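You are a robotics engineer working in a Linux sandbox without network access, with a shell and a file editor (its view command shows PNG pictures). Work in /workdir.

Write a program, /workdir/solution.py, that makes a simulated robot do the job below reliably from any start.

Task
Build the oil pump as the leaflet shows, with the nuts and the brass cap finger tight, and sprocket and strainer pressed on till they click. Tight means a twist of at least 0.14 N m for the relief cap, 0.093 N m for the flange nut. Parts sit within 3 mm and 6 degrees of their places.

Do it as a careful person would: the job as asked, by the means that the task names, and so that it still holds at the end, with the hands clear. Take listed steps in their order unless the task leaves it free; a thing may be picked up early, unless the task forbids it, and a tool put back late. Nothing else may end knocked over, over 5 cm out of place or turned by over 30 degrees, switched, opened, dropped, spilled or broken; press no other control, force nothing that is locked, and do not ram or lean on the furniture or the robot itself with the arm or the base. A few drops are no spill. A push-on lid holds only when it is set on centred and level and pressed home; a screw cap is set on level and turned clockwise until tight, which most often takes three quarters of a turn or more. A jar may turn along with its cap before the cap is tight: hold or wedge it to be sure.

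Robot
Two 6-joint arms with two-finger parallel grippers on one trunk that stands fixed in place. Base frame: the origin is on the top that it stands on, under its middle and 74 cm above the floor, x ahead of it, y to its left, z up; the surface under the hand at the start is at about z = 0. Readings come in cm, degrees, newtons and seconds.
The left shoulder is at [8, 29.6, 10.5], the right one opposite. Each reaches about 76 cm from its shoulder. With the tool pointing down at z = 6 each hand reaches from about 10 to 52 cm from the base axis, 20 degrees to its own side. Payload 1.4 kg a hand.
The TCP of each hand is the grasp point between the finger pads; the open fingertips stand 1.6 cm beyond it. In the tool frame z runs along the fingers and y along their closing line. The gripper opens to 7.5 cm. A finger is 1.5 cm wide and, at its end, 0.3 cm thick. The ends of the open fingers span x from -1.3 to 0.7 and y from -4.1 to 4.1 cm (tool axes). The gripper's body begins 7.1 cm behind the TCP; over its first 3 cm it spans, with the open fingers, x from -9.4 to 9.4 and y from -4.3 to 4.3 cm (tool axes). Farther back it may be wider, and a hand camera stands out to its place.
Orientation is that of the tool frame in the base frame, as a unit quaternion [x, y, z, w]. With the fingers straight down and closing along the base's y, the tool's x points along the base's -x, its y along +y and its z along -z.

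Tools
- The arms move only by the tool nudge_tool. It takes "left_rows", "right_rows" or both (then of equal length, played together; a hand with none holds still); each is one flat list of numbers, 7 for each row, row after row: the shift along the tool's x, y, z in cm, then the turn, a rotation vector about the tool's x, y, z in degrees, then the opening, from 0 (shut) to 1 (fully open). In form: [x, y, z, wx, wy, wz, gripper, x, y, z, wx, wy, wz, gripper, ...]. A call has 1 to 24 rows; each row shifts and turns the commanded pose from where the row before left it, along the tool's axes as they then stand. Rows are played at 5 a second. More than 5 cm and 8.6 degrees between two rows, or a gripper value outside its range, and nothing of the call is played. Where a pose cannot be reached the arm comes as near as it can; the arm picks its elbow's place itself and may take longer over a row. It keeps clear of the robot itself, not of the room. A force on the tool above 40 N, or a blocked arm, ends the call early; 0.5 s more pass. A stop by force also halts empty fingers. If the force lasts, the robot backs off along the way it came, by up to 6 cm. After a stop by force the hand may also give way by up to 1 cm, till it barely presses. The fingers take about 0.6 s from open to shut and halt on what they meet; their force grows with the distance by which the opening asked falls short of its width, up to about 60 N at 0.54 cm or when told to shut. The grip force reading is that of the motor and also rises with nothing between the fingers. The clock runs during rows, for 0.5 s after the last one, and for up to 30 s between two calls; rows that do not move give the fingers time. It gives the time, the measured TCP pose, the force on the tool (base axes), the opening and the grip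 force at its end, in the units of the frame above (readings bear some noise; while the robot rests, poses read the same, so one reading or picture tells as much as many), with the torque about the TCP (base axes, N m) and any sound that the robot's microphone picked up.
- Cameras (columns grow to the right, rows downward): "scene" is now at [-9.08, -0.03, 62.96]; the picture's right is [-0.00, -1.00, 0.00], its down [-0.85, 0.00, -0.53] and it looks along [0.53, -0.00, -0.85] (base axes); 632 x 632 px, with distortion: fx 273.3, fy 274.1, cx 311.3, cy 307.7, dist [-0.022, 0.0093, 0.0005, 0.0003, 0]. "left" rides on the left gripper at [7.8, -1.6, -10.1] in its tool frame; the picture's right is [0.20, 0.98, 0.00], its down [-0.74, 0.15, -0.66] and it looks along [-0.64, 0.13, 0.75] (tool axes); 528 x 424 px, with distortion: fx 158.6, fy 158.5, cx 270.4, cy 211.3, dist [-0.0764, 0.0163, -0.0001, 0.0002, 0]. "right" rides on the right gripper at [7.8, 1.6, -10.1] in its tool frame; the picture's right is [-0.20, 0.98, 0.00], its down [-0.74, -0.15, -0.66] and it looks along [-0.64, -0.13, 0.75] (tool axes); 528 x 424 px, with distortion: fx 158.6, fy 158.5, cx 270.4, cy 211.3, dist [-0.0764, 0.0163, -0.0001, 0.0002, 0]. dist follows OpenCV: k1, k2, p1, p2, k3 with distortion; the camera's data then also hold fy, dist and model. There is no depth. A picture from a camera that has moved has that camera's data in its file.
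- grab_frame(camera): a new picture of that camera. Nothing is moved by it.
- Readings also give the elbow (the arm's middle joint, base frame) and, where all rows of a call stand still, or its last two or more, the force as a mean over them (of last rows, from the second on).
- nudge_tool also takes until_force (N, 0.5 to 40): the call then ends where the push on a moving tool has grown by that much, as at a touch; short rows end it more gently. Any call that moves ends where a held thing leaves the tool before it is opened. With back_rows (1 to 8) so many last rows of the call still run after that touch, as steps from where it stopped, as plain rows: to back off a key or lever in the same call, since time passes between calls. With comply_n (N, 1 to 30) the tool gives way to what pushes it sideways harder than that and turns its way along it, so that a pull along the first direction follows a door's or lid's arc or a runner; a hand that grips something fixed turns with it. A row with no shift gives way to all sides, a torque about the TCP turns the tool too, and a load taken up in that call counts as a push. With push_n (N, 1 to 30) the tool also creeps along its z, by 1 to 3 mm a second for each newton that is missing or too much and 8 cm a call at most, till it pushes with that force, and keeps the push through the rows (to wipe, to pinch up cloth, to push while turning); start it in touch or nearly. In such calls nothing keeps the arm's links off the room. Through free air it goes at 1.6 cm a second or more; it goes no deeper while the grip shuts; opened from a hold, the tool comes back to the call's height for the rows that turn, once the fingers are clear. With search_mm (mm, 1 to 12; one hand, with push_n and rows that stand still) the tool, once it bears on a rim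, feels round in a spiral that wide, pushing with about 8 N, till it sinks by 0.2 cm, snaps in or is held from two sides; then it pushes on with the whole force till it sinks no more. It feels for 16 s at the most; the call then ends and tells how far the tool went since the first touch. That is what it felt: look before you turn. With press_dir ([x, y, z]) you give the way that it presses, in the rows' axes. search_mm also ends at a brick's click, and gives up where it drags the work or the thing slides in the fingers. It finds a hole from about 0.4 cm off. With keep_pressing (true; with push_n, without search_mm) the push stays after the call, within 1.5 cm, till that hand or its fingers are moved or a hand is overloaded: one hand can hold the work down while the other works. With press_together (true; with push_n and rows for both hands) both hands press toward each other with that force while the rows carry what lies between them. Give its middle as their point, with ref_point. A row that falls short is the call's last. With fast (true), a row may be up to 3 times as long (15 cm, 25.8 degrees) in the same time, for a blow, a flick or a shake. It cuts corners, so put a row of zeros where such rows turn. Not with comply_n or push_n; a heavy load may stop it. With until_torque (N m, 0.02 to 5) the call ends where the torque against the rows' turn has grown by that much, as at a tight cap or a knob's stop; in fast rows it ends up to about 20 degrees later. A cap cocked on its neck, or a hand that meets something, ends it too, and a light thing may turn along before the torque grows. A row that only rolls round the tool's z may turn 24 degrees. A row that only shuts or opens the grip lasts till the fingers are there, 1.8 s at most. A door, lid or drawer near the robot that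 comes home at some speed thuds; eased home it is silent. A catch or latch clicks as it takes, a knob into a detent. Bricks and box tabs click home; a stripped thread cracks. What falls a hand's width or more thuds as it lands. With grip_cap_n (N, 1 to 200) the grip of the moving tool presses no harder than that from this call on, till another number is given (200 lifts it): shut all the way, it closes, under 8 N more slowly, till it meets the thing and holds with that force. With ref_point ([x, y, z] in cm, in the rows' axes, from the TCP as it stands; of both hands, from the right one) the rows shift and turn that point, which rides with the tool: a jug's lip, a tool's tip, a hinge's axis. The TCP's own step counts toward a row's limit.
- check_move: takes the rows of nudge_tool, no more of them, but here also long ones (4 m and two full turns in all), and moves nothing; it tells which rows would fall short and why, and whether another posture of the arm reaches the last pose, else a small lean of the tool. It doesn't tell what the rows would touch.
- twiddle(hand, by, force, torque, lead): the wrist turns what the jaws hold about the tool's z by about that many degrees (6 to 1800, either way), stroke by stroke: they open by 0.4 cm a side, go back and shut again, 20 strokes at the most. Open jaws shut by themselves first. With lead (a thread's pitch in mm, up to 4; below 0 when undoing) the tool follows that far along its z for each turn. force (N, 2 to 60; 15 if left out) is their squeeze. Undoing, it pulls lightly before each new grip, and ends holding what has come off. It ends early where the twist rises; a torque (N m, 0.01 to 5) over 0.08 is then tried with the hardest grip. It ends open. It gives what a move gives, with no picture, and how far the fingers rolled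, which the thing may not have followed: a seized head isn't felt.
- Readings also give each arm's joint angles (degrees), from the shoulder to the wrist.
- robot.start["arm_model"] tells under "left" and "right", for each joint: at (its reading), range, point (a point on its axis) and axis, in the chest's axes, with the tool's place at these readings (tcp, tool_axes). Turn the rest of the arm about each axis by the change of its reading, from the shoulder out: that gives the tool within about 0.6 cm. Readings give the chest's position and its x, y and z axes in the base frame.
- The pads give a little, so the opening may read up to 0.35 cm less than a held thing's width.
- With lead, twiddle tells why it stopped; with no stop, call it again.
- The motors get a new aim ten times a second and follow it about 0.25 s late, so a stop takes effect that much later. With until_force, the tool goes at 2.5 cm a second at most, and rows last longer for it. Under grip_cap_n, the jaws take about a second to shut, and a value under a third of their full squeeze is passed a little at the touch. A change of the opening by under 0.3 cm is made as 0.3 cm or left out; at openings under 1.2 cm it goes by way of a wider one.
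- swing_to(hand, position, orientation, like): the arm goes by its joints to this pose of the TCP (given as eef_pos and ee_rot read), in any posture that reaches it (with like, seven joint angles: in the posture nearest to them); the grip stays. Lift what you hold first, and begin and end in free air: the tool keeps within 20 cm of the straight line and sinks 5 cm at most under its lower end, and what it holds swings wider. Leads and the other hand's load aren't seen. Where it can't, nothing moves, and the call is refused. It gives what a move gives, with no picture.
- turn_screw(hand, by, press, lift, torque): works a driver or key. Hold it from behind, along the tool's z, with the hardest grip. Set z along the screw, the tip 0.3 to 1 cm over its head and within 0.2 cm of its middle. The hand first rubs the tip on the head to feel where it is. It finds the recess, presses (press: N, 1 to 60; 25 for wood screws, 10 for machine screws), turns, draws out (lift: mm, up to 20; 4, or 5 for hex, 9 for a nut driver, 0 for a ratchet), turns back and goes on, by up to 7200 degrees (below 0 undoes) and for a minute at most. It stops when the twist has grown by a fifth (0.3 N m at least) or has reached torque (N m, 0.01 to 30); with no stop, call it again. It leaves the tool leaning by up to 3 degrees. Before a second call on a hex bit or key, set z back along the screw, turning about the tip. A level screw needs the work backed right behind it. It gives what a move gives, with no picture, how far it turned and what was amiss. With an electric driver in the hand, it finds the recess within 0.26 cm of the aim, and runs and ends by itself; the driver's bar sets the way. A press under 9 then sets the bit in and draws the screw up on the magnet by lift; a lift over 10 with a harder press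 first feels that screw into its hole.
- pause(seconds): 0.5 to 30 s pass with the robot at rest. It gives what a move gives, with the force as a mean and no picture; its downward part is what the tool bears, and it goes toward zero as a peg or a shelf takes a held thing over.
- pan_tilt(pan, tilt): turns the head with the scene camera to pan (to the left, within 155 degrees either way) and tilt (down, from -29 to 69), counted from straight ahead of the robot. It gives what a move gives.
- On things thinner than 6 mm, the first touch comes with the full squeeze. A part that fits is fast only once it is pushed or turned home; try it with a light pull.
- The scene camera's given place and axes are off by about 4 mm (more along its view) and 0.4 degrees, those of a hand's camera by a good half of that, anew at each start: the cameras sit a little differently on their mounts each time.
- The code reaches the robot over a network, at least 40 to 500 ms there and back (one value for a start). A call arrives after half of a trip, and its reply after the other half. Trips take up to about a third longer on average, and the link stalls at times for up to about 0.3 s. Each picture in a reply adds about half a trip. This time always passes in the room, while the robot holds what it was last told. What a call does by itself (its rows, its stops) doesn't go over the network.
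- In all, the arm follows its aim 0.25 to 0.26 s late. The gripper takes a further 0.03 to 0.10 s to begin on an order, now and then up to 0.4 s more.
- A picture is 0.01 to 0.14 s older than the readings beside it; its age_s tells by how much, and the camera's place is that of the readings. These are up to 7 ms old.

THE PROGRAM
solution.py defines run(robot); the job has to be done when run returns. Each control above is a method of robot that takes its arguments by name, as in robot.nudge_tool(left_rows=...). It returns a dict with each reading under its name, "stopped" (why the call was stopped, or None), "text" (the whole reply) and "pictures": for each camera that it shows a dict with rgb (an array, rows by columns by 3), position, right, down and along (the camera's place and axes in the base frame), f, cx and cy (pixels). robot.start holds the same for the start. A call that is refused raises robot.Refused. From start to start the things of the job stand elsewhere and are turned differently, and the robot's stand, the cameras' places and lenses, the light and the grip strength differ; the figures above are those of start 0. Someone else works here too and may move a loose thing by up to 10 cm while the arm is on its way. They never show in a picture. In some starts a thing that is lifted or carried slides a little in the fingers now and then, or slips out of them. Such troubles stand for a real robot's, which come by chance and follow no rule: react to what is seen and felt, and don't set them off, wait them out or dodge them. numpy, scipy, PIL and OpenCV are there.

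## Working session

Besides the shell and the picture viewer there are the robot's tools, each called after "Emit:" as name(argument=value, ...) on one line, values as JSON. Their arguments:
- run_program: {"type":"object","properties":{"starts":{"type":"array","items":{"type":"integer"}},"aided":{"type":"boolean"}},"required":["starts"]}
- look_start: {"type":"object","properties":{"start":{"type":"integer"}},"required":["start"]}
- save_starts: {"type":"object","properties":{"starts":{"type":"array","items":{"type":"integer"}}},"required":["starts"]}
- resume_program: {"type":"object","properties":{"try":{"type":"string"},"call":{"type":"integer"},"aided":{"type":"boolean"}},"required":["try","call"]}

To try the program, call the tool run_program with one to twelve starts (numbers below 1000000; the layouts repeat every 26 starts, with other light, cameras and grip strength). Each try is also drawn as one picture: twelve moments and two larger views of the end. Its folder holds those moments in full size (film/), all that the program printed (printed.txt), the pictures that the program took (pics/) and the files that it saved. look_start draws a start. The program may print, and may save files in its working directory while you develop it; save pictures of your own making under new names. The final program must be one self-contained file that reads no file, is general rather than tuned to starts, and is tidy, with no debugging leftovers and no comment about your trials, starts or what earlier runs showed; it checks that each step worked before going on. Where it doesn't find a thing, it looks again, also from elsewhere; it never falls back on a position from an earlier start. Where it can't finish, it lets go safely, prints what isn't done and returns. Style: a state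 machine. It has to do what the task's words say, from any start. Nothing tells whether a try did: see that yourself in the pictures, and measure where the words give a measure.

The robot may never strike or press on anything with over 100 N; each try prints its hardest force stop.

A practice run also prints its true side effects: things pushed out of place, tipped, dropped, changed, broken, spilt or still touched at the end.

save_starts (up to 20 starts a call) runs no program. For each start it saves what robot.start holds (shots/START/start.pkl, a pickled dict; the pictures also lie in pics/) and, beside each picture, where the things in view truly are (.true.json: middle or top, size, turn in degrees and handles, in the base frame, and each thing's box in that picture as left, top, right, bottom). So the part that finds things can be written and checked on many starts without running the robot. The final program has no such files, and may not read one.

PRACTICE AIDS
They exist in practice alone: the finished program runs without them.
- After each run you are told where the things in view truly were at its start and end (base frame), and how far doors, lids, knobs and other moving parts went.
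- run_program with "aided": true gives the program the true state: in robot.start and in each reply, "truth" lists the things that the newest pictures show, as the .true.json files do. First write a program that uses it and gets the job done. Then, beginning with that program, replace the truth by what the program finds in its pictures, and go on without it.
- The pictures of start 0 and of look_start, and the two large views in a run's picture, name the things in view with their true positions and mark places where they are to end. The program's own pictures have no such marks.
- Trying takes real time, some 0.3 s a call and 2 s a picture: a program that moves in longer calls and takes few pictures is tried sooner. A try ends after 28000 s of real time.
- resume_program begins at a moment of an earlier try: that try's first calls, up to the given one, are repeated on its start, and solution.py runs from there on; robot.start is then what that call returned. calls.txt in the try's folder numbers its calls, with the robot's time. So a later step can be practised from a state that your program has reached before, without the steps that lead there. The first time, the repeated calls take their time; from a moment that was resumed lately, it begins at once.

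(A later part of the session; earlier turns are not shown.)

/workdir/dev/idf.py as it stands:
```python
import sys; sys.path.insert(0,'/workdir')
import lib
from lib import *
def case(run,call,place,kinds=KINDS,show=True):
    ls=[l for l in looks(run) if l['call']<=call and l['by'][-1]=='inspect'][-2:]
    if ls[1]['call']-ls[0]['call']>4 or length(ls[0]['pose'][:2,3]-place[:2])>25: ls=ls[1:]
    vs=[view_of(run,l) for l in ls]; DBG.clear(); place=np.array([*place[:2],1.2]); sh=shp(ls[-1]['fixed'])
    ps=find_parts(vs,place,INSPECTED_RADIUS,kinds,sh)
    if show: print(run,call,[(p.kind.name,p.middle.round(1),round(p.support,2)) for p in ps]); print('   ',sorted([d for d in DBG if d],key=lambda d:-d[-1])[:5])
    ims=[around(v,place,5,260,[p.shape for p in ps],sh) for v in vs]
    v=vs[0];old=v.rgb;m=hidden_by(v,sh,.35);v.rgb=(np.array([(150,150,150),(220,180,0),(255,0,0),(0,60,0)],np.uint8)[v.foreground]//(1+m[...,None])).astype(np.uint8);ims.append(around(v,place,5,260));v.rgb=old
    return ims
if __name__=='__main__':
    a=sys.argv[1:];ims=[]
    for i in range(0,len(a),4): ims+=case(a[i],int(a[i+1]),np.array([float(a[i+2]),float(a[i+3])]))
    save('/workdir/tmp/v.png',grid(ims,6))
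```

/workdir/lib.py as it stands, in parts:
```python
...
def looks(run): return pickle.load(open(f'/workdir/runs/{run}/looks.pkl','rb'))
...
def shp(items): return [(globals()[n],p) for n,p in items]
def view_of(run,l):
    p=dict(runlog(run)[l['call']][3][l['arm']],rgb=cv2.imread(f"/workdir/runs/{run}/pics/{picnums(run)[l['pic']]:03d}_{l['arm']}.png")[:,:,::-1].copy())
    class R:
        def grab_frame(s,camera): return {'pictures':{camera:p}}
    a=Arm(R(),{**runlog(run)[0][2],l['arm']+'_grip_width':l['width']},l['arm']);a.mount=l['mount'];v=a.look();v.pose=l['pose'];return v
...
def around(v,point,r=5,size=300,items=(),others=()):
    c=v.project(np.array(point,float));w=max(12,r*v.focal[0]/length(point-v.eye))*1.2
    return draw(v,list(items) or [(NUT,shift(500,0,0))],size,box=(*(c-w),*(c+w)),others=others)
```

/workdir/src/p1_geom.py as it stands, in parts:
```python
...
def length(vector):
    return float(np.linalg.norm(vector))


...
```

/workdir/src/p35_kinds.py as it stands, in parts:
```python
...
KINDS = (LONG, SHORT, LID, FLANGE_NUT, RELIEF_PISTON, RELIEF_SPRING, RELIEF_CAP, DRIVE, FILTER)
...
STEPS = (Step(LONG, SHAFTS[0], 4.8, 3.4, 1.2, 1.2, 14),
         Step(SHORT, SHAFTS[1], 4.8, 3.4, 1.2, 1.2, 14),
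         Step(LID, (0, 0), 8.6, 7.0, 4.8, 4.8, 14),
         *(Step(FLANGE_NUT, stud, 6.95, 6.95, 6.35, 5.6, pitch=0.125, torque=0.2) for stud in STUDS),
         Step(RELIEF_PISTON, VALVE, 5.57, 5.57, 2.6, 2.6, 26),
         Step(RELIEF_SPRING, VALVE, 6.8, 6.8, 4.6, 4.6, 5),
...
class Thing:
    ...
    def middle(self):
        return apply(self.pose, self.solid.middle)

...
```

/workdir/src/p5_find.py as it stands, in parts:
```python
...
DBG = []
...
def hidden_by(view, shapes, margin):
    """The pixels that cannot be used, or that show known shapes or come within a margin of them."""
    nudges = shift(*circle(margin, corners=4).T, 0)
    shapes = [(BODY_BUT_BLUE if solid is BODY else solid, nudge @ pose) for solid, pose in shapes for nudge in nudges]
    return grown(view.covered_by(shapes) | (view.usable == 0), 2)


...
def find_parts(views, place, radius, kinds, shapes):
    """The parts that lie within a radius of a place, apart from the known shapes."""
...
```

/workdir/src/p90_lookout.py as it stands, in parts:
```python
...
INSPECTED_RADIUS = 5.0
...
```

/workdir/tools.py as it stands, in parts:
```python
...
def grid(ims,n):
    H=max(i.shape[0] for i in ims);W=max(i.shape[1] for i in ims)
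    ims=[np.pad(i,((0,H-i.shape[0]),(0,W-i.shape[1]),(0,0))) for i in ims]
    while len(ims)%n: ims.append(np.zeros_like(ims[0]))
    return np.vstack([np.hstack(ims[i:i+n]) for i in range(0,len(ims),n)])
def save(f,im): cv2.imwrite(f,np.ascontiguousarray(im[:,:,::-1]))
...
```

Emit:
run_program(starts=[52,53,59,62,63,70,71,74,76,77], aided=true)

```text
start 52: the program ran to its end; ended at 1037 s after 490 calls; force stops 0; side effects: none; picture: runs/020_start52/film.png
truly, at the start (base frame, cm): long shaft gear middle [14.6, 24.0, 3.7], turned -78.0 degrees; short shaft gear middle [13.3, 7.3, 2.4], turned -135.0 degrees; pump cover middle [37.5, 17.2, 1.1], turned 117.0 degrees; relief piston middle [69.6, -10.8, 2.1], turned -21.0 degrees; relief spring middle [55.5, 1.4, 1.3], turned 81.0 degrees; flange nut middle [58.2, -31.9, 0.6], turned -19.0 degrees; flange nut middle [51.7, 4.5, 0.6], turned -164.0 degrees; flange nut middle [30.1, -27.9, 0.6], turned 170.0 degrees; relief cap middle [39.0, -36.0, 1.5], turned 34.0 degrees; drive sprocket middle [23.9, -20.0, 0.7], turned -66.0 degrees; oil strainer middle [30.6, -14.5, 1.6], turned -6.0 degrees; leaflet middle [61.4, 18.6, 13.3], turned -45.0 degrees
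truly, at the end (base frame, cm): long shaft gear middle [14.6, 24.0, 3.7], turned -78.0 degrees; short shaft gear middle [13.3, 7.3, 2.4], turned -135.0 degrees; pump cover middle [37.5, 17.2, 1.1], turned 117.0 degrees; relief piston middle [69.6, -10.8, 2.1], turned -21.0 degrees; relief spring middle [55.5, 1.4, 1.3], turned 81.0 degrees; flange nut middle [58.2, -31.9, 0.6], turned -19.0 degrees; flange nut middle [51.7, 4.5, 0.6], turned -164.0 degrees; flange nut middle [30.1, -27.9, 0.6], turned 170.0 degrees; relief cap middle [39.0, -36.0, 1.5], turned 34.0 degrees; drive sprocket middle [23.9, -20.0, 0.7], turned -66.0 degrees; oil strainer middle [30.6, -14.5, 1.6], turned -6.0 degrees; leaflet middle [61.4, 18.6, 13.3], turned -45.0 degrees
Setback in SEARCH: the long shaft gear is not to be found
Setback in SEARCH: the long shaft gear is not to be found
Setback in SEARCH: the long shaft gear is not to be found
Not done: long shaft gear, short shaft gear, pump cover, flange nut, flange nut, flange nut, relief piston, relief spring, relief cap, drive sprocket, oil strainer

start 53: the program ran to its end; ended at 1995 s after 1444 calls; force stops 0; side effects: none; picture: runs/020_start53/film.png
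truly, at the start (base frame, cm): long shaft gear middle [44.3, 28.4, 3.7], turned 141.0 degrees; short shaft gear middle [43.7, 39.7, 2.4], turned -168.0 degrees; pump cover middle [31.3, 22.6, 1.1], turned 113.0 degrees; relief piston middle [30.6, 10.3, 2.1], turned 84.0 degrees; relief spring middle [43.4, 1.3, 1.3], turned -78.0 degrees; flange nut middle [28.1, -21.4, 0.6], turned 66.0 degrees; flange nut middle [30.8, -0.9, 0.6], turned 85.0 degrees; flange nut middle [44.4, -4.9, 0.6], turned 163.0 degrees; relief cap middle [34.3, -17.4, 1.5], turned 73.0 degrees; drive sprocket middle [65.4, 39.5, 0.7], turned -50.0 degrees; oil strainer middle [60.5, 9.9, 1.6], turned -29.0 degrees; engine oil bottle middle [30.4, -51.6, 10.2], turned -134.0 degrees; leaflet middle [62.9, -12.3, 13.3], turned -128.0 degrees
truly, at the end (base frame, cm): long shaft gear middle [50.0, 16.0, 4.9], turned 122.0 degrees; pump cover middle [49.5, 15.6, 5.9], turned -135.0 degrees; flange nut middle [44.6, 15.6, 6.2], turned 80.0 degrees; flange nut middle [52.5, 18.5, 6.2], turned 97.0 degrees; flange nut middle [49.6, 10.7, 6.2], turned 144.0 degrees; relief cap middle [43.7, 9.8, 6.3], turned 90.0 degrees; drive sprocket middle [50.0, 16.0, 7.8], turned -67.0 degrees; oil strainer middle [54.7, 12.3, 7.0], turned 78.0 degrees; engine oil bottle middle [30.4, -51.6, 10.2], turned -134.0 degrees
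Setback in SEARCH: the oil strainer is not to be found
Setback in INSPECT: there is no oil strainer to be gripped where it was seen
Setback in INSPECT: there is no oil strainer to be gripped where it was seen
Setback in TAKE: the grip on the oil strainer reads 0.0 cm instead of 4.8 cm
The pump is built.

start 59: the program ran to its end; ended at 1203 s after 935 calls; force stops 0; side effects: none; picture: runs/020_start59/film.png
truly, at the start (base frame, cm): long shaft gear middle [20.2, 9.7, 3.7], turned 51.0 degrees; short shaft gear middle [52.6, -11.7, 2.4], turned -82.0 degrees; pump cover middle [51.2, 27.6, 1.1], turned -139.0 degrees; relief piston middle [35.2, -29.4, 2.1], turned 64.0 degrees; relief spring middle [23.5, -34.7, 1.3], turned -104.0 degrees; flange nut middle [16.0, -5.4, 0.6], turned -59.0 degrees; flange nut middle [41.4, -30.3, 0.6], turned -43.0 degrees; flange nut middle [26.4, -17.4, 0.6], turned -87.0 degrees; relief cap middle [42.4, -55.7, 1.5], turned -29.0 degrees; drive sprocket middle [34.0, 10.9, 0.7], turned 101.0 degrees; oil strainer middle [32.1, 23.0, 1.6], turned -12.0 degrees; leaflet middle [67.1, -12.1, 13.3], turned -89.0 degrees; white grease can middle [73.0, 47.0, 9.7], turned -89.0 degrees; white grease can cap middle [73.0, 47.0, 18.7], turned -89.0 degrees
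truly, at the end (base frame, cm): long shaft gear middle [39.0, -13.4, 4.9], turned 21.0 degrees; pump cover middle [39.0, -14.0, 5.9], turned -91.0 degrees; flange nut middle [42.5, -17.4, 6.2], turned -114.0 degrees; flange nut middle [35.5, -17.4, 6.2], turned -44.0 degrees; flange nut middle [39.0, -9.8, 6.2], turned -97.0 degrees; relief cap middle [39.0, -22.2, 6.3], turned 15.0 degrees; drive sprocket middle [39.0, -13.4, 7.8], turned 80.0 degrees; oil strainer middle [45.0, -12.6, 7.0], turned 91.0 degrees
Setback in INSPECT: there is no short shaft gear to be gripped where it was seen
The pump is built.

start 62: the program ran to its end; ended at 1302 s after 889 calls; force stops 0; side effects: none; picture: runs/020_start62/film.png
truly, at the start (base frame, cm): long shaft gear middle [30.6, 0.8, 3.7], turned 60.0 degrees; short shaft gear middle [35.8, 22.2, 1.8], turned 88.0 degrees; pump cover middle [27.1, 12.7, 1.1], turned -179.0 degrees; relief piston middle [48.4, -41.9, 2.1], turned -59.0 degrees; relief spring middle [41.0, -20.8, 1.3], turned 171.0 degrees; flange nut middle [29.6, -21.1, 0.6], turned 173.0 degrees; flange nut middle [50.3, -37.0, 0.6], turned 166.0 degrees; flange nut middle [47.2, -21.8, 0.6], turned 111.0 degrees; relief cap middle [22.3, -22.6, 1.5], turned 29.0 degrees; drive sprocket middle [50.0, 20.8, 0.7], turned 136.0 degrees; oil strainer middle [37.3, 37.0, 1.6], turned 105.0 degrees; leaflet middle [70.0, 1.4, 13.3], turned -86.0 degrees; white grease can middle [73.0, 57.0, 9.7], turned -89.0 degrees; white grease can cap middle [73.0, 57.0, 18.7], turned -89.0 degrees
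truly, at the end (base frame, cm): pump cover middle [38.9, -4.0, 5.9], turned -90.0 degrees; flange nut middle [42.5, -7.4, 6.2], turned -157.0 degrees; flange nut middle [35.5, -7.4, 6.2], turned -162.0 degrees; flange nut middle [39.0, 0.2, 6.2], turned 140.0 degrees; relief cap middle [39.0, -12.2, 6.3], turned 62.0 degrees; drive sprocket middle [39.0, -3.4, 7.8], turned 100.0 degrees; oil strainer middle [45.0, -2.6, 7.0], turned 105.0 degrees
Setback in TAKE: the grip on the flange nut reads 1.59 cm instead of 1.29 cm
The pump is built.

start 63: the program ran to its end; ended at 1468 s after 1031 calls; force stops 3, the hardest at 44 N; side effects: none; picture: runs/020_start63/film.png
truly, at the start (base frame, cm): long shaft gear middle [38.3, 41.8, 3.7], turned 145.0 degrees; short shaft gear middle [26.3, 51.1, 2.4], turned -134.0 degrees; pump cover middle [7.6, 52.8, 1.1], turned -110.0 degrees; relief piston middle [20.0, 17.7, 2.1], turned -122.0 degrees; relief spring middle [23.8, 16.6, 1.3], turned -111.0 degrees; flange nut middle [38.7, 34.9, 0.6], turned -51.0 degrees; flange nut middle [7.2, 14.1, 0.6], turned -167.0 degrees; flange nut middle [42.7, 23.0, 0.6], turned -110.0 degrees; relief cap middle [33.5, 24.5, 1.5], turned -145.0 degrees; drive sprocket middle [37.1, 55.4, 0.7], turned 45.0 degrees; oil strainer middle [6.4, 76.4, 1.6], turned 116.0 degrees; engine oil bottle middle [58.0, -20.0, 10.2], turned -89.0 degrees; leaflet middle [53.3, 48.4, 13.3], turned -88.0 degrees
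truly, at the end (base frame, cm): pump cover middle [24.0, 41.1, 5.9], turned -90.0 degrees; flange nut middle [20.5, 37.6, 6.2], turned -42.0 degrees; flange nut middle [27.5, 37.6, 6.2], turned -57.0 degrees; relief cap middle [24.0, 32.8, 6.3], turned -121.0 degrees; drive sprocket middle [24.0, 41.6, 7.8], turned 45.0 degrees; oil strainer middle [13.2, 73.7, 1.7], turned 97.0 degrees; leaflet middle [53.3, 48.4, 13.3], turned -88.0 degrees; engine oil bottle middle [58.0, -20.0, 10.2], turned -89.0 degrees
Setback in PRESS: the left arm: a move fell short
Setback in SET_DOWN: the left arm: stopped in row 14 (left hand): the force on the tool passed its limit at 41 N (the readings are from after the stop); the commanded pose is now the measured one
Setback in PRESS: the left arm: a move fell short
Setback in SET_DOWN: the left arm: stopped in row 12 (left hand): the force on the tool passed its limit at 44 N (the readings are from after the stop); the commanded pose is now the measured one
Setback in INSPECT: there is no oil strainer to be gripped where it was seen
Setback in PRESS: the left arm: a move fell short
Setback in SET_DOWN: the left arm: stopped in row 13 (left hand): the force on the tool passed its limit at 44 N (the readings are from after the stop); the commanded pose is now the measured one
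Not done: oil strainer

start 70: the program ran to its end; ended at 2520 s after 1463 calls; force stops 2, the hardest at 47 N; side effects: none; picture: runs/020_start70/film.png
truly, at the start (base frame, cm): long shaft gear middle [32.1, 63.0, 3.7], turned 164.0 degrees; short shaft gear middle [35.6, 59.6, 1.8], turned -88.0 degrees; pump cover middle [52.7, 58.5, 1.1], turned -83.0 degrees; relief piston middle [17.4, 28.0, 2.1], turned 150.0 degrees; relief spring middle [29.6, 19.3, 1.3], turned -113.0 degrees; flange nut middle [24.5, 7.2, 0.6], turned -141.0 degrees; flange nut middle [21.1, 12.8, 0.6], turned -111.0 degrees; flange nut middle [40.9, 18.6, 0.6], turned -56.0 degrees; relief cap middle [49.9, 12.4, 1.5], turned -140.0 degrees; drive sprocket middle [21.8, 75.2, 0.7], turned 137.0 degrees; oil strainer middle [25.9, 39.3, 1.6], turned 149.0 degrees; engine oil bottle middle [73.0, -20.0, 10.2], turned -89.0 degrees; leaflet middle [70.8, 47.6, 13.3], turned -91.0 degrees
truly, at the end (base frame, cm): pump cover middle [39.0, 41.0, 5.9], turned -91.0 degrees; relief piston middle [17.4, 28.0, 2.1], turned 150.0 degrees; relief spring middle [29.6, 19.3, 1.3], turned -113.0 degrees; flange nut middle [42.5, 37.6, 6.2], turned -68.0 degrees; flange nut middle [41.1, 18.6, 0.6], turned -64.0 degrees; relief cap middle [49.9, 12.4, 1.5], turned -140.0 degrees; oil strainer middle [25.9, 39.3, 1.6], turned 149.0 degrees
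Setback in SET_IN: the left arm: stopped in row 4 (left hand): the held thing left the tool; the commanded pose is now the measured one
Setback in SET_IN: the short shaft gear does not go in
Setback in SET_IN: the left arm: stopped in row 1 (left hand): the force on the tool passed its limit at 47 N (the readings are from after the stop); the commanded pose is now the measured one
Setback in INSPECT: there is no pump cover to be gripped where it was seen
Setback in TAKE: the pump cover is no longer where it was seen
Setback in SEARCH: the flange nut is not to be found
Setback in SEARCH: the flange nut is not to be found
Setback in TAKE: the left arm: stopped in row 1 (left hand): the force on the tool passed its limit at 40 N (the readings are from after the stop); the commanded pose is now the measured one
Setback in INSPECT: there is no flange nut to be gripped where it was seen
Not done: flange nut, relief piston, relief spring, relief cap, drive sprocket, oil strainer

start 71: the program ran to its end; ended at 1455 s after 991 calls; force stops 0; side effects: none; picture: runs/020_start71/film.png
truly, at the start (base frame, cm): long shaft gear middle [36.2, 71.1, 3.7], turned 72.0 degrees; short shaft gear middle [34.5, 65.3, 2.4], turned -180.0 degrees; pump cover middle [22.7, 41.5, 1.1], turned -71.0 degrees; relief piston middle [47.7, 14.6, 2.1], turned 126.0 degrees; relief spring middle [37.5, 17.4, 1.3], turned 105.0 degrees; flange nut middle [41.0, 22.6, 0.6], turned 147.0 degrees; flange nut middle [33.7, 18.8, 0.6], turned -124.0 degrees; flange nut middle [21.2, 20.7, 0.6], turned -33.0 degrees; relief cap middle [36.8, 3.2, 1.5], turned -163.0 degrees; drive sprocket middle [59.2, 73.4, 0.7], turned 172.0 degrees; oil strainer middle [25.7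, 56.2, 1.6], turned -120.0 degrees; leaflet middle [63.3, 30.4, 13.3], turned -84.0 degrees; engine oil bottle middle [73.0, -20.0, 10.2], turned -89.0 degrees
truly, at the end (base frame, cm): pump cover middle [39.0, 41.0, 5.9], turned -90.0 degrees; flange nut middle [35.5, 37.6, 6.2], turned 119.0 degrees; flange nut middle [39.0, 45.2, 6.2], turned -104.0 degrees; flange nut middle [42.5, 37.6, 6.2], turned 1.0 degrees; relief cap middle [39.0, 32.8, 6.3], turned 178.0 degrees; drive sprocket middle [39.0, 41.6, 7.8], turned 123.0 degrees; oil strainer middle [45.0, 42.4, 7.0], turned -177.0 degrees; leaflet middle [63.3, 30.4, 13.3], turned -84.0 degrees
Setback in INSPECT: there is no drive sprocket to be gripped where it was seen
Setback in INSPECT: there is no drive sprocket to be gripped where it was seen
The pump is built.

start 74: the program ran to its end; ended at 1612 s after 1198 calls; force stops 0; side effects: none; picture: runs/020_start74/film.png
truly, at the start (base frame, cm): long shaft gear middle [59.1, 48.3, 3.7], turned -147.0 degrees; short shaft gear middle [48.7, 32.4, 2.4], turned -118.0 degrees; pump cover middle [32.7, 42.2, 1.1], turned -16.0 degrees; relief piston middle [29.5, 19.7, 2.1], turned 130.0 degrees; relief spring middle [35.1, -1.5, 1.3], turned -169.0 degrees; flange nut middle [24.1, 21.6, 0.6], turned -145.0 degrees; flange nut middle [13.5, -13.8, 0.6], turned 79.0 degrees; flange nut middle [15.1, 3.3, 0.6], turned 45.0 degrees; relief cap middle [23.1, -4.4, 1.5], turned -117.0 degrees; drive sprocket middle [52.2, 43.7, 0.7], turned -108.0 degrees; oil strainer middle [60.3, 11.9, 1.6], turned -123.0 degrees; engine oil bottle middle [23.3, -51.6, 10.2], turned -134.0 degrees; leaflet middle [63.0, -7.5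, 13.3], turned -138.0 degrees
truly, at the end (base frame, cm): short shaft gear middle [40.6, 13.7, 3.6], turned -133.0 degrees; pump cover middle [42.5, 15.6, 5.9], turned -135.0 degrees; flange nut middle [42.5, 10.7, 6.2], turned -161.0 degrees; flange nut middle [37.5, 15.6, 6.2], turned 131.0 degrees; flange nut middle [45.4, 18.5, 6.2], turned 97.0 degrees; relief cap middle [36.6, 9.8, 6.3], turned -109.0 degrees; drive sprocket middle [42.9, 16.0, 7.8], turned -150.0 degrees; oil strainer middle [47.7, 12.3, 7.0], turned -4.0 degrees; engine oil bottle middle [23.3, -51.6, 10.2], turned -134.0 degrees
Setback in TAKE: the grip on the flange nut reads 1.59 cm instead of 1.29 cm
Setback in TAKE: the grip on the flange nut reads 1.58 cm instead of 1.29 cm
Setback in TAKE: the grip on the flange nut reads 1.59 cm instead of 1.29 cm
Setback in TAKE: the grip on the flange nut reads 1.57 cm instead of 1.29 cm
Setback in TAKE: the grip on the flange nut reads 1.58 cm instead of 1.29 cm
Setback in SET_IN: the oil strainer does not go in
The pump is built.

start 76: the program ran to its end; ended at 919 s after 559 calls; force stops 0; side effects: none; picture: runs/020_start76/film.png
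truly, at the start (base frame, cm): long shaft gear middle [11.5, 16.6, 3.7], turned 174.0 degrees; short shaft gear middle [42.2, 0.4, 2.4], turned -40.0 degrees; pump cover middle [20.1, -2.6, 1.1], turned 92.0 degrees; relief piston middle [66.9, -18.6, 2.1], turned 13.0 degrees; relief spring middle [31.1, -29.3, 1.3], turned -72.0 degrees; flange nut middle [65.0, -32.8, 0.6], turned 27.0 degrees; flange nut middle [43.9, -30.3, 0.6], turned 55.0 degrees; flange nut middle [67.0, -39.6, 0.6], turned 55.0 degrees; relief cap middle [53.6, -23.1, 1.5], turned -150.0 degrees; drive sprocket middle [29.8, -13.8, 0.7], turned 116.0 degrees; oil strainer middle [45.0, 17.7, 1.6], turned 18.0 degrees; white grease can middle [25.5, 56.6, 9.7], turned -44.0 degrees; leaflet middle [71.5, -0.7, 13.3], turned -38.0 degrees
truly, at the end (base frame, cm): long shaft gear middle [44.2, -10.2, 4.9], turned 129.0 degrees; pump cover middle [44.6, -10.5, 5.9], turned -45.0 degrees; relief piston middle [66.9, -18.6, 2.1], turned 13.0 degrees; relief spring middle [31.1, -29.3, 1.3], turned -72.0 degrees; flange nut middle [57.2, -5.7, 0.8], turned 93.0 degrees; flange nut middle [41.6, -7.6, 6.2], turned 76.0 degrees; flange nut middle [67.0, -39.6, 0.6], turned 55.0 degrees; relief cap middle [53.6, -23.1, 1.5], turned -150.0 degrees; drive sprocket middle [29.8, -13.8, 0.7], turned 116.0 degrees; oil strainer middle [45.0, 17.7, 1.6], turned 18.0 degrees; white grease can middle [25.5, 56.6, 9.7], turned -44.0 degrees
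Setback in SCREW: the flange nut is not on its thread
Setback in SCREW: the flange nut is not on its thread
Setback in SCREW: the flange nut is not on its thread
Setback in SCREW: the flange nut is not on its thread
Setback in SCREW: the flange nut is not on its thread
Setback in SCREW: the flange nut is not on its thread
Setback in SCREW: the flange nut is not on its thread
Setback in SCREW: the flange nut is not on its thread
Setback in SCREW: the flange nut is not on its thread
Setback in SCREW: the flange nut is not on its thread
Not done: flange nut, flange nut, relief piston, relief spring, relief cap, drive sprocket, oil strainer

start 77: the program ran to its end; ended at 608 s after 295 calls; force stops 0; side effects: none; picture: runs/020_start77/film.png
truly, at the start (base frame, cm): long shaft gear middle [45.0, 26.0, 3.7], turned -137.0 degrees; short shaft gear middle [55.2, 33.6, 2.4], turned 79.0 degrees; pump cover middle [72.5, 7.7, 1.1], turned -176.0 degrees; relief piston middle [20.8, 10.0, 2.1], turned 172.0 degrees; relief spring middle [24.6, -8.6, 1.3], turned 19.0 degrees; flange nut middle [0.9, -13.4, 0.6], turned -166.0 degrees; flange nut middle [39.9, -12.0, 0.6], turned 18.0 degrees; flange nut middle [43.6, -9.0, 0.6], turned -27.0 degrees; relief cap middle [30.1, 13.7, 1.5], turned -53.0 degrees; drive sprocket middle [62.2, 38.8, 0.7], turned -133.0 degrees; oil strainer middle [45.7, -3.0, 2.1], turned 145.0 degrees; leaflet middle [52.4, -20.6, 13.3], turned -133.0 degrees; engine oil bottle middle [19.8, -62.2, 10.2], turned -134.0 degrees
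truly, at the end (base frame, cm): long shaft gear middle [39.3, 5.4, 4.9], turned -166.0 degrees; short shaft gear middle [37.1, 3.1, 3.6], turned 21.0 degrees; pump cover middle [77.1, 12.9, 1.1], turned -173.0 degrees; relief piston middle [20.8, 10.0, 2.1], turned 172.0 degrees; relief spring middle [24.6, -8.6, 1.3], turned 19.0 degrees; flange nut middle [0.9, -13.4, 0.6], turned -166.0 degrees; flange nut middle [39.9, -12.0, 0.6], turned 18.0 degrees; flange nut middle [43.6, -9.0, 0.6], turned -27.0 degrees; relief cap middle [30.1, 13.7, 1.5], turned -53.0 degrees; drive sprocket middle [62.2, 38.8, 0.7], turned -133.0 degrees; oil strainer middle [45.7, -3.0, 2.1], turned 145.0 degrees; leaflet middle [52.4, -20.6, 13.3], turned -133.0 degrees; engine oil bottle middle [19.8, -62.2, 10.2], turned -134.0 degrees
Setback in INSPECT: there is no pump cover to be gripped where it was seen
Setback in INSPECT: there is no pump cover to be gripped where it was seen
Setback in INSPECT: there is no pump cover to be gripped where it was seen
Setback in INSPECT: there is no pump cover to be gripped where it was seen
Setback in INSPECT: there is no pump cover to be gripped where it was seen
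Setback in INSPECT: there is no pump cover to be gripped where it was seen
Setback in INSPECT: there is no pump cover to be gripped where it was seen
Setback in INSPECT: there is no pump cover to be gripped where it was seen
Setback in INSPECT: there is no pump cover to be gripped where it was seen
Setback in INSPECT: there is no pump cover to be gripped where it was seen
Not done: pump cover, flange nut, flange nut, flange nut, relief piston, relief spring, relief cap, drive sprocket, oil strainer
```

```bash
cd /workdir; cat > tr <<'E'
#!/bin/bash
# tr RUN FROM TO [exclude-regex]
awk -F'[][ ]' -v a=$2 -v b=$3 '$2>=a && $2<=b' /workdir/runs/$1/trace.txt | grep -Ev "${4:-^$}|== (SEARCH|INSPECT|RECOVER)|(left|right) \[\]$" | sed -E 's/\.0([], ])/\1/g; s/, /,/g; s/ +/ /g; s/^\[([0-9]+) [0-9]+\]/\1/; s/(shaft gear|relief |flange |pump |drive |oil )//g; s/SETBACK Setback//; s/([[,( -])0\./\1./g'"; s/'//g" | cut -c1-${W:-170}
E
chmod +x tr; ./tr 020_start52 0 110; grep "inspect \[1[0-9].0, 2[0-9]" runs/020_start52/trace.txt | head -4; echo; ./tr 020_start77 195 260 | head -20; grep -h " thread" runs/020*/trace.txt | grep -v SETB| cut -c1-250
```

```text
0 == GET_READY long 
24 bearings True [.27,.73,.73,.73,.73] [-.61,-.15,-.06,-1.8,1.92,-1.54]
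26 bearings True [.74] [-.03,.12,-.12,.26,-.06,-.06]
31 bearings True [.37,.79,.79,.79,.79] [-.74,.61,.02,-.03,.43,1.01]
35 body [37.6,-3.64] -45.26 [[.1,.2,-.1,2.3,.8,1.5,.1,.5,-.3,-.1,-.8],[-0,-.2,.2,.3,-.1,1.1,-.5,.6,-.4,-0,-.9]]
40 bearings True [.71] [.15,.06,.17,-.2,-.21,.16]
42 inspect [50,5] left [(nut,[51.18,5.14,.53],0,.69)]
46 inspect [55,2] left [(spring,[55.11,1.86,1.31],0,.77)]
54 bearings True [.76] [-.13,-.13,-.06,-.14,.19,-.3]
54 inspect [47,-4] left [(cover,[43.92,-1.8,2.71],0,.36)]
57 bearings False [.64] [0,0,0,0,0,0]
59 bearings False [0,0] [0,0,0,0,0,0]
61 bearings False [0,0] [0,0,0,0,0,0]
61 inspect [68,-10] right [(piston,[69.19,-10.29,2.09],0,.54)]
65 bearings False [0,0] [0,0,0,0,0,0]
65 inspect [57,-30] right [(nut,[57.84,-31.52,.53],0,.58)]
69 inspect [38,-35] right [(cap,[38.49,-35.72,1.44],0,.55)]
73 inspect [29,-27] right [(nut,[29.58,-27.42,.52],0,.6)]
77 inspect [23,-20] right [(sprocket,[23.33,-19.45,.72],0,.46)]
81 bearings True [.64] [-.17,.12,.01,-.07,.31,.09]
81 inspect [29,-14] right [(strainer,[30.19,-13.86,1.52],77,.58)]
85 bearings False [0,0] [0,0,0,0,0,0]
85 inspect [13,8] right [(short ,[12.7,8.34,2.4],0,.62)]
98 inspect [34,17] left [(cover,[37.04,17.77,1.11],0,.78)]
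98 inspect [96,-16] None []
103 bearings True [.69] [.1,-.12,.07,-.29,-.04,-.34]
[93 170]   inspect [15.0, 26.0] right []
[108 204]   inspect [16.0, 20.0] left []
[183 361]   inspect [14.0, 26.0] right []
[204 410]   inspect [16.0, 20.0] left []

201 bearings False [0,0] [0,0,0,0,0,0]
208 inspect [42,-6] right [(nut,[44.06,-8.77,.53],0,.73)]
214 inspect [39,-8] right [(nut,[40.26,-11.75,.53],0,.7),(nut,[43.99,-8.8,.53],0,.72)]
227 bearings False [0,0] [0,0,0,0,0,0]
229 bearings False [0,0] [0,0,0,0,0,0]
231 bearings False [0,0] [0,0,0,0,0,0]
231 inspect [73,14] left [(cover,[76.04,13.74,1.15],0,.38)]
233 bearings False [0,0] [0,0,0,0,0,0]
235 inspect [76,14] left [(cover,[74.77,11.29,1.11],0,.37)]
235 !!  there is no cover to be gripped where it was seen []
240 bearings False [0,0] [0,0,0,0,0,0]
242 bearings False [0,0] [0,0,0,0,0,0]
242 inspect [75,11] left [(cover,[76.24,13.96,1.16],0,.39),(piston,[71.67,12.66,.62],86,.4)]
242 !!  there is no cover to be gripped where it was seen []
247 bearings False [0,0] [0,0,0,0,0,0]
249 inspect [76,14] left [(cover,[74.15,14.24,1.1],0,.35)]
249 !!  there is no cover to be gripped where it was seen []
254 bearings False [0,0] [0,0,0,0,0,0]
256 bearings False [0,0] [0,0,0,0,0,0]
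256 inspect [74,14] left [(cover,[74.74,11.98,1.1],0,.4)]
[1070 1378]    thread True [(7.4, 2.6, [6.7]), (7.18, 4.8, [6.7]), (7.34, 2.4, [6.7]), (7.4, -9.0, [6.7]), (7.33, 4.5, [6.7])]
[791 1024]    thread True [(7.17, 6.8, [6.7]), (7.13, 8.7, [6.7]), (7.16, 2.1, [6.7]), (7.23, -7.1, [6.7]), (7.15, 3.9, [6.7])]
[737 1078]    thread True [(7.57, 7.2, [7.0]), (7.36, 6.1, [6.7]), (7.46, 2.3, [6.7]), (7.53, -7.5, [6.7]), (7.48, 2.0, [6.7])]
[741 1076]    thread True [(7.18, 6.2, [6.7]), (7.19, 8.0, [6.7]), (7.23, -0.8, [6.7]), (7.24, -13.1, [6.7]), (7.2, 0.7, [6.7])]
[718 1042]    thread True [(7.21, 5.6, [7.0]), (6.92, 4.8, [6.7]), (6.99, -2.7, [6.7]), (7.02, -10.2, [6.7]), (6.96, 3.5, [6.7])]
[842 1172]    thread True [(7.42, 3.6, [7.0]), (7.16, 7.9, [6.7]), (7.23, 2.0, [6.7]), (7.3, -8.4, [6.7]), (7.24, 3.9, [6.7])]
```

```bash
cd /workdir; grep -h "inspect \[\(5[89]\|6[0-3]\).0, \([6-9]\|1[0-3]\).0" runs/020_start53/trace.txt | cut -c1-150| head -3;  grep -h "inspect \[\(3[89]\|4[0-3]\).0, \(1[6-9]\|2[0-1]\).0" runs/020_start70/trace.txt | cut -c1-150| head; python3 dev/idf.py 020_start52 93 15 26 020_start52 108 16 20 020_start77 235 76 14 020_start77 242 75 11 020_start52 54 47 -4 | cut -c1-250
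```

```text
[42 56]   inspect [59.0, 8.0] left []
[106 188]   inspect [62.0, 12.0] left []
[1187 1548]   inspect [62.0, 12.0] left []
[1446 2494]   inspect [41.0, 19.0] left [('flange nut', [40.92, 19.03, 0.51], 0, 0.69)]
[1459 2513]   inspect [41.0, 19.0] left []
020_start52 93 []
    []Traceback (most recent call last):
  File "/workdir/dev/idf.py", line 15, in <module>
    for i in range(0,len(a),4): ims+=case(a[i],int(a[i+1]),np.array([float(a[i+2]),float(a[i+3])]))
                                     ~~~~^^^^^^^^^^^^^^^^^^^^^^^^^^^^^^^^^^^^^^^^^^^^^^^^^^^^^^^^^^
  File "/workdir/dev/idf.py", line 10, in case
    ims=[around(v,place,5,260,[p.shape for p in ps],sh) for v in vs]
         ~~~~~~^^^^^^^^^^^^^^^^^^^^^^^^^^^^^^^^^^^^^^^^
  File "/workdir/lib.py", line 113, in around
    return draw(v,list(items) or [(NUT,shift(500,0,0))],size,box=(*(c-w),*(c+w)),others=others)
  File "/workdir/lib.py", line 16, in draw
    im=cv2.resize(gam(view.rgb[lo[1]:hi[1],lo[0]:hi[0]],g),None,fx=scale,fy=scale,interpolation=cv2.INTER_CUBIC)
cv2.error: OpenCV(4.12.0) /io/opencv/modules/imgproc/src/resize.cpp:4208: error: (-215:Assertion failed) !ssize.empty() in function 'resize'
```

```bash
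cd /workdir; cat > dev/idf.py <<'E'
import sys,re; sys.path.insert(0,'/workdir')
import lib
from lib import *
@lru_cache(None)
def inspections(run):
    out={};prev=0
    for m in re.finditer(r'\[(\d+) \d+\]   inspect \[(.*?), (.*?)\] (left|right)',open(f'/workdir/runs/{run}/trace.txt').read()):
        c=int(m[1]);out[c]=np.array([float(m[2]),float(m[3]),1.2]),[l for l in looks(run) if prev<l['call']<=c and l['by'][-1]=='inspect'];prev=c
    return out
def case(run,call,r=6):
    place,ls=inspections(run)[call];kinds=[k for k in KINDS if any(s.kind is k for s in STEPS[-ls[0]['todo']:])]
    vs=[view_of(run,l) for l in ls]; DBG.clear(); sh=shp(ls[-1]['fixed'])
    ps=find_parts(vs,place,INSPECTED_RADIUS,kinds,sh)
    print(run,call,[round(length(v.eye-place)) for v in vs],[(p.kind.name,p.middle.round(1),round(p.support,2)) for p in ps]); print('   ',sorted([d for d in DBG if d],key=lambda d:-d[-1])[:3])
    ims=[around(v,place,r,260,[p.shape for p in ps],sh) for v in (vs[0],vs[-1])]
    v=vs[0];old=v.rgb;m=hidden_by(v,sh,.35);v.rgb=(np.array([(150,150,150),(220,180,0),(255,0,0),(0,90,0)],np.uint8)[v.foreground]//(1+2*m[...,None])).astype(np.uint8);ims.append(around(v,place,r,260));v.rgb=old
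    return ims
if __name__=='__main__':
    a=sys.argv[1:];ims=[]
    for x in a:
        if '_' in x: run=x
        else: ims+=case(run,int(x))
    save('/workdir/tmp/v.png',grid(ims,6))
E
python3 dev/idf.py 020_start52 93 108 54 020_start77 235 020_start53 42 106 020_start70 1446 1459 | cut -c1-250
```

```text
020_start52 93 [20] []
    []
020_start52 108 [23] []
    []
020_start52 54 [20, 20] [('pump cover', array([43.9, -1.8,  2.7]), 0.36)]
    [('pump cover', 0, 0.66, [0.32, 0.42], 353, 1.8), ('oil strainer', 76, 0.7, [0.3], 125, -0.0), ('oil strainer', 76, 0.66, [0.38, 0.21], 194, -0.0)]
020_start77 235 [23, 23] [('pump cover', array([74.8, 11.3,  1.1]), 0.37)]
    [('pump cover', 0, 0.66, [0.37, 0.34], 786, 3.5), ('pump cover', 0, 0.62, [0.38, 0.35], 697, 3.5), ('pump cover', 180, 0.68, [0.42, 0.24], 689, 1.6)]
020_start53 42 [20, 20] []
    [('relief piston', 0, 0.48, [0.29], 134, -0.0), ('long shaft gear', 109, 0.53, [0.29], 289, -0.1), ('relief piston', 90, 0.68, [0.28], 151, -0.1)]
020_start53 106 [20, 20] []
    [('long shaft gear', 109, 0.5, [0.28], 127, -0.1), ('drive sprocket', 180, 0.51, [0.29], 124, -0.1), ('short shaft gear', 49, 0.5, [0.27], 162, -0.2)]
020_start70 1446 [19, 19] [('flange nut', array([40.9, 19. ,  0.5]), 0.69)]
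    [('flange nut', 0, 0.8, [0.69, 0.7], 261, 6.5), ('flange nut', 0, 0.8, [0.65, 0.66], 265, 6.0), ('flange nut', 100, 0.87, [0.59, 0.56], 265, 5.5)]
020_start70 1459 [20] [('flange nut', array([41.1, 19. ,  0.5]), 0.67)]
    [('flange nut', 0, 0.63, [0.68], 131, 1.9), ('flange nut', 100, 0.77, [0.51], 141, 1.8), ('flange nut', 0, 0.62, [0.65], 125, 1.7)]
```

View /workdir/tmp/v.png

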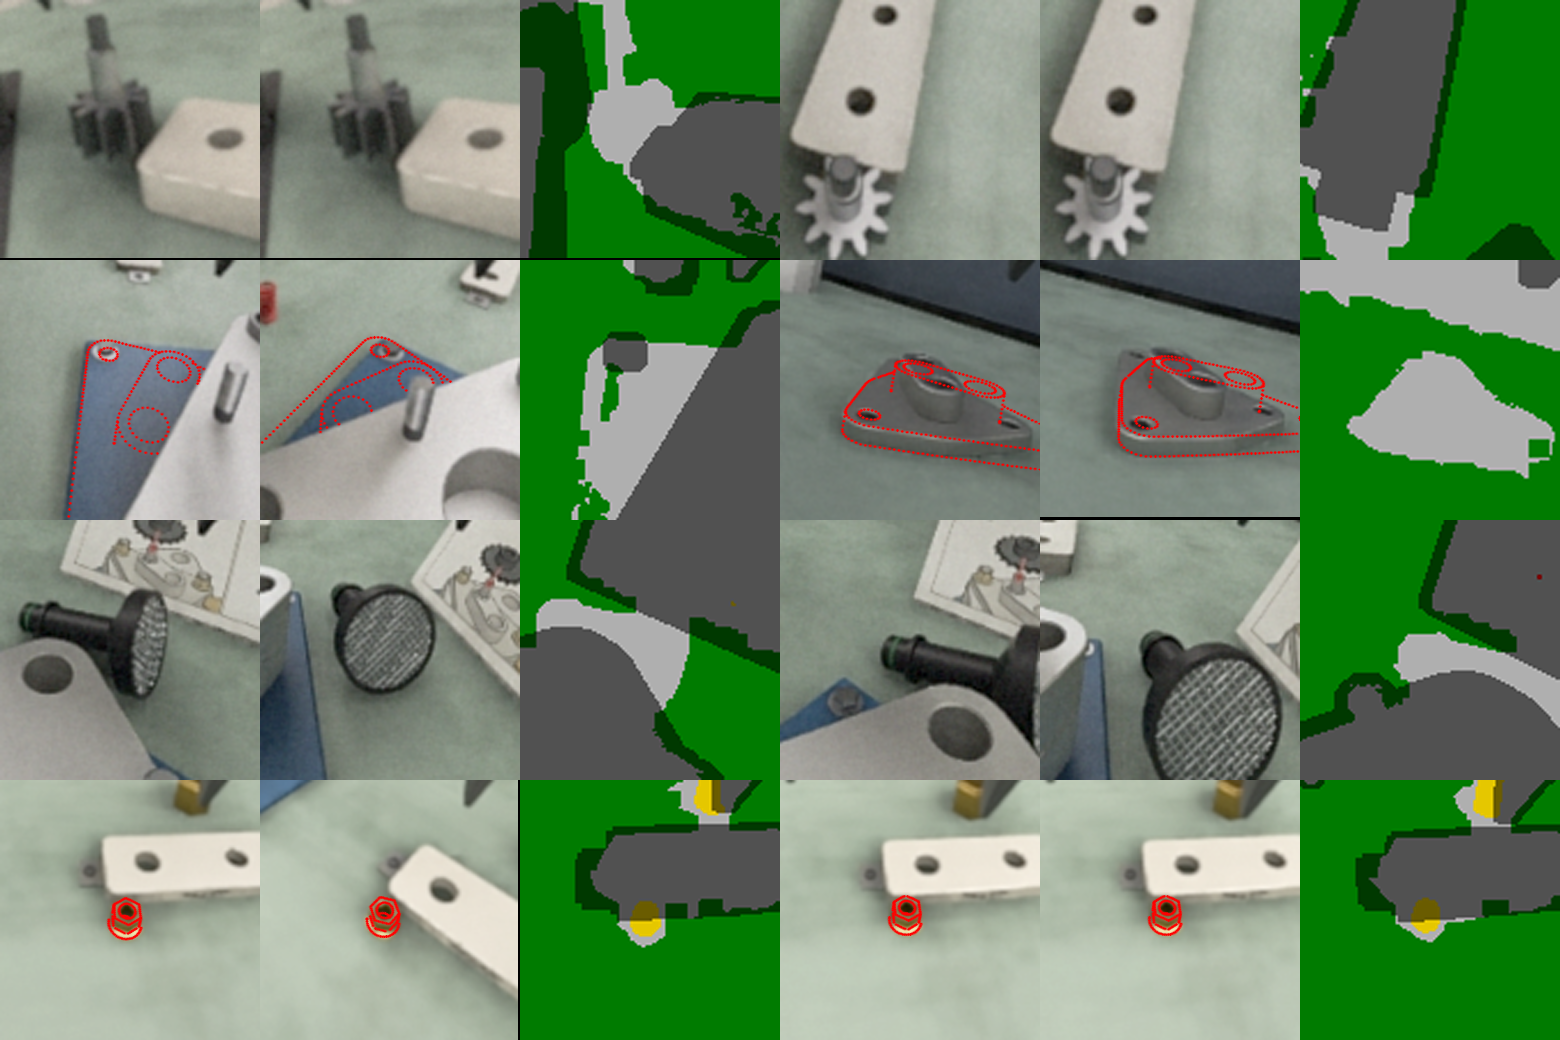

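```bash
cd /workdir; n=$(grep -m1 "== TAKE oil" runs/020_start63/trace.txt | cut -c2-4); W=200 ./tr 020_start63 $n $((n+60)) "bearings|inhand"; echo; n=$(grep -m1 "not on its" runs/020_start76/trace.txt | cut -c2-4);  ./tr 020_start76 $((n-65)) $n bearings; echo;  grep -B3 "reads 1.5" runs/020_start{62,74}/trace.txt | grep grasp | cut -c26-150
```

```text
833 inspect [6,76] left [(strainer,[6.1,76.3,1.52],76,.66)]
833 grasp left lean 45 w 4.8 6.6 merit -.05 q [-108,24,109,25,65,100] [-25,-33,141,26,95,0] to [29.63,42.16,3.3]
833 == TAKE strainer
842 took [.75,.75,.75,.75,.69] 4.62 slip [.1,-0,-.12]
842 == SET_IN strainer
863 lowered [.01,.01,.38] -> [.21,.1,-1.45,.41,-1.37,-.01] [-4.4,-3,8.5,-.01]
864 height 3.43 3.37 (T,[30,42.4,7.1],-74,0)
864 == PRESS strainer
865 bear 5 3.34 [2.2,1.4,5.8,-.02]
866 bear 8 3.29 [.4,0,6.8,-.02]
867 bear 11 3.14 [1.5,-1.2,11.9,.09]
868 SHORT left row 3 (row 3: the arm would meet the robots body; short by .5 cm and 1 degrees) [-25.1,-34.7,0,144,24,94.2,-.3]
868 !!  the left arm: a move fell short [push:1800,bear_down:1209,follow:1147,_play:1168]
870 == SET_DOWN strainer
871 STOP stopped in row 14 (left hand): the force on the tool passed its limit at 41 N (the readings are from after the
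871 !!  the left arm: stopped in row 14 (left hand): the force on the tool passed its limit at 41 N (the readings are from after the stop); the commanded pose [set_down:1837,travel:1372,follow:1147,_p
873 == SET_DOWN strainer
883 lowered [.42,1.54,3.99] -> [.42,1.54,3.99,6.37,-2.45,-.72] [-1.3,-.9,12,.03]
890 inspect [6,76] left [(strainer,[7.16,76.31,1.52],75,.7)]
890 grasp left lean 52.5 w 4.8 5.4 merit .75 q [-105,49,64,64,65,57] [-24,-38,149,17,96,-0] to [29.63,42.16,3.3]
890 == TAKE strainer

407 stroke fast -120 w 1.35 1.25 tq .04 [5.9,2.3,5,.15] [.02,-.03,.46]
410 seated [.59,.59] (101,5.59,[-.01,0,-.02,0,-0,-1.31]) (T,[41.6,-7.6,6.2],92,0)
414 stroke fast STOP -14 w 1.25 1.25 tq 0 [4.5,3.5,2.1,.09] [0,0,0]
417 seated [.68,.68] (106,5.58,[.01,.02,-.01,-.05,-.01,6.99]) (T,[41.6,-7.6,6.2],83,0)
420 stroke slow STOP -6 w 1.22 1.22 tq .18 [1.6,1.7,2.5,.16] [0,0,0]
422 == CHECK nut
423 seated [.61,.61] (110,5.59,[.01,.01,-.01,-.01,0,4.97]) (T,[41.6,-7.6,6.2],76,0)
427 inspect [65,-33] right [(nut,[65.58,-32.87,.54],0,.66)]
427 grasp right lean 37.5 w 1.29 3.09 merit 1.23 q [-5,57,50,40,75,-22] [23,23,94,28,85,-8] to [49.84,-10.88,5.6]
427 == TAKE nut
437 took [.65,.65,.65,.65,.64] 1.22 slip [-.14,0,-.03]
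437 == SET_IN nut
439 inhand [.36,.46,.45] 1.19 [-.24,-0,-.15,-0,.66,.05]
446 inhand [.45,.49,.45] 1.19 [-0,0,0,-0,.04,-.01]
456 lowered [-.03,.01,.22] -> [.56,.06,-1.21,.85,-1.53,.06] [0,1.1,1.6,-.04]
457 inhand [.42,.34,.43] 1.19 [-.05,0,-.02,-0,-.07,0]
457 height 5.82 5.79 (T,[50.6,-10.1,6.2],30,2)
457 == LET_GO nut
460 == SCREW nut
462 seated [.28,.26] None (T,[41.6,-7.6,6.2],76,0)
466 !!  the nut is not on its thread [screw:1919]

t-[357 535]   grasp right lean 7.5 w 1.29 3.09 merit 4.54 q [-10.0, 41.0, 71.0, 56.0, 89.0, -2.0] [33.0, 35.0, 68.0, 64.0, 89
t-[352 513]   grasp left lean 7.5 w 1.29 3.09 merit 4.36 q [80.0, 45.0, 64.0, 62.0, 94.0, 28.0] [29.0, 34.0, 70.0, 66.0, 90.0
t-[367 534]   grasp left lean 7.5 w 1.29 3.09 merit 4.43 q [83.0, 44.0, 64.0, 62.0, 86.0, -29.0] [29.0, 34.0, 70.0, 66.0, 90.
t-[518 753]   grasp left lean 7.5 w 1.29 3.09 merit 4.38 q [80.0, 44.0, 64.0, 62.0, 94.0, 27.0] [26.0, 18.0, 93.0, 59.0, 90.0
t-[534 775]   grasp left lean 7.5 w 1.29 3.09 merit 4.34 q [81.0, 45.0, 63.0, 62.0, 92.0, 17.0] [26.0, 18.0, 93.0, 59.0, 90.0
t-[549 796]   grasp left lean 15.0 w 1.29 3.09 merit 4.61 q [81.0, 39.0, 74.0, 54.0, 80.0, -41.0] [25.0, 11.0, 102.0, 50.0, 8
```

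```bash
cd /workdir; grep -n "SETBACK\|== TAKE\|== SET_DOWN\|== SLIDE" runs/020_start70/trace.txt | cut -d: -f2 | cut -c1-60 | tr '\n' ';'; n=$(grep -m1 "== TAKE short" runs/020_start70/trace.txt | cut -c2-4); echo; ./tr 020_start70 $n $((n+110)) "bearings|inhand|bear |inspect.*(nut|cap|cover|spring|sprocket|strainer|piston)"
```

```text
[150 295] == TAKE long shaft gear;[161 326] !! SETBACK Setback the left arm;[280 589] == TAKE long shaft gear;[323 652] == TAKE short shaft gear;[551 947] !! SETBACK Setback the short shaft gear does not g;[553 951] == SET_DOWN short shaft gear;[571 980] == TAKE short shaft gear;[639 1079] !! SETBACK Setback the left arm;[641 1082] == SET_DOWN short shaft gear;[666 1121] == TAKE short shaft gear;[744 1235] !! SETBACK Setback there is no pump cover to be g;[854 1454] == TAKE pump cover;[856 1462] !! SETBACK Setback the pump cover is no longer wh;[863 1475] == SLIDE pump cover;[878 1502] == TAKE pump cover;[919 1561] == TAKE flange nut;[1058 1794] == TAKE flange nut;[1274 2168] !! SETBACK Setback the flange nut is not to be f;[1366 2339] !! SETBACK Setback the flange nut is not to be f;[1446 2494] == TAKE flange nut;[1454 2507] !! SETBACK Setback the left arm;[1459 2513] !! SETBACK Setback there is no flange nut to be ;
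323 inspect [36,60] left [(short ,[35.89,60.26,1.84],90,.51)]
323 grasp left lean 37.5 w 1.4 3.2 merit -5.14 q [-66,34,95,46,33,-45] [10,28,99,67,127,-68] to [39.03,38.89,1.2]
323 == TAKE short 
333 took [.54,.54,.54,.54,.48] 1.3 slip [.06,0,-.03]
333 == SET_IN short 
356 lowered [-.02,.01,.36] -> [-.04,.09,.25,.65,-.25,-.33] [2.5,-2.2,5.8,.02]
357 height 3.7 3.65 (T,[39,38.5,5.6],66,6)
363 height 2.96 3 (T,[39,38.3,5.1],62,24)
369 height 2.96 2.98 (T,[39,38.3,5.1],62,24)
387 lowered [.03,-.09,.06] -> [.01,.13,-.46,1.42,-.28,-.92] [.5,-5.1,6.9,.03]
388 height 2.99 2.92 (T,[39.1,38.3,5.1],71,24)
394 height 2.94 2.96 (T,[39,38.3,5.1],70,25)
412 lowered [.09,.02,.3] -> [-.05,.24,-.24,1.86,-1.11,-.46] [-2.3,-5.3,7.1,-.01]
413 height 3.17 3.14 (T,[39.1,38.4,5.4],55,26)
420 height 2.89 2.85 (T,[39,38.3,5.1],56,25)
426 height 2.86 2.85 (T,[39,38.4,5],56,25)
```

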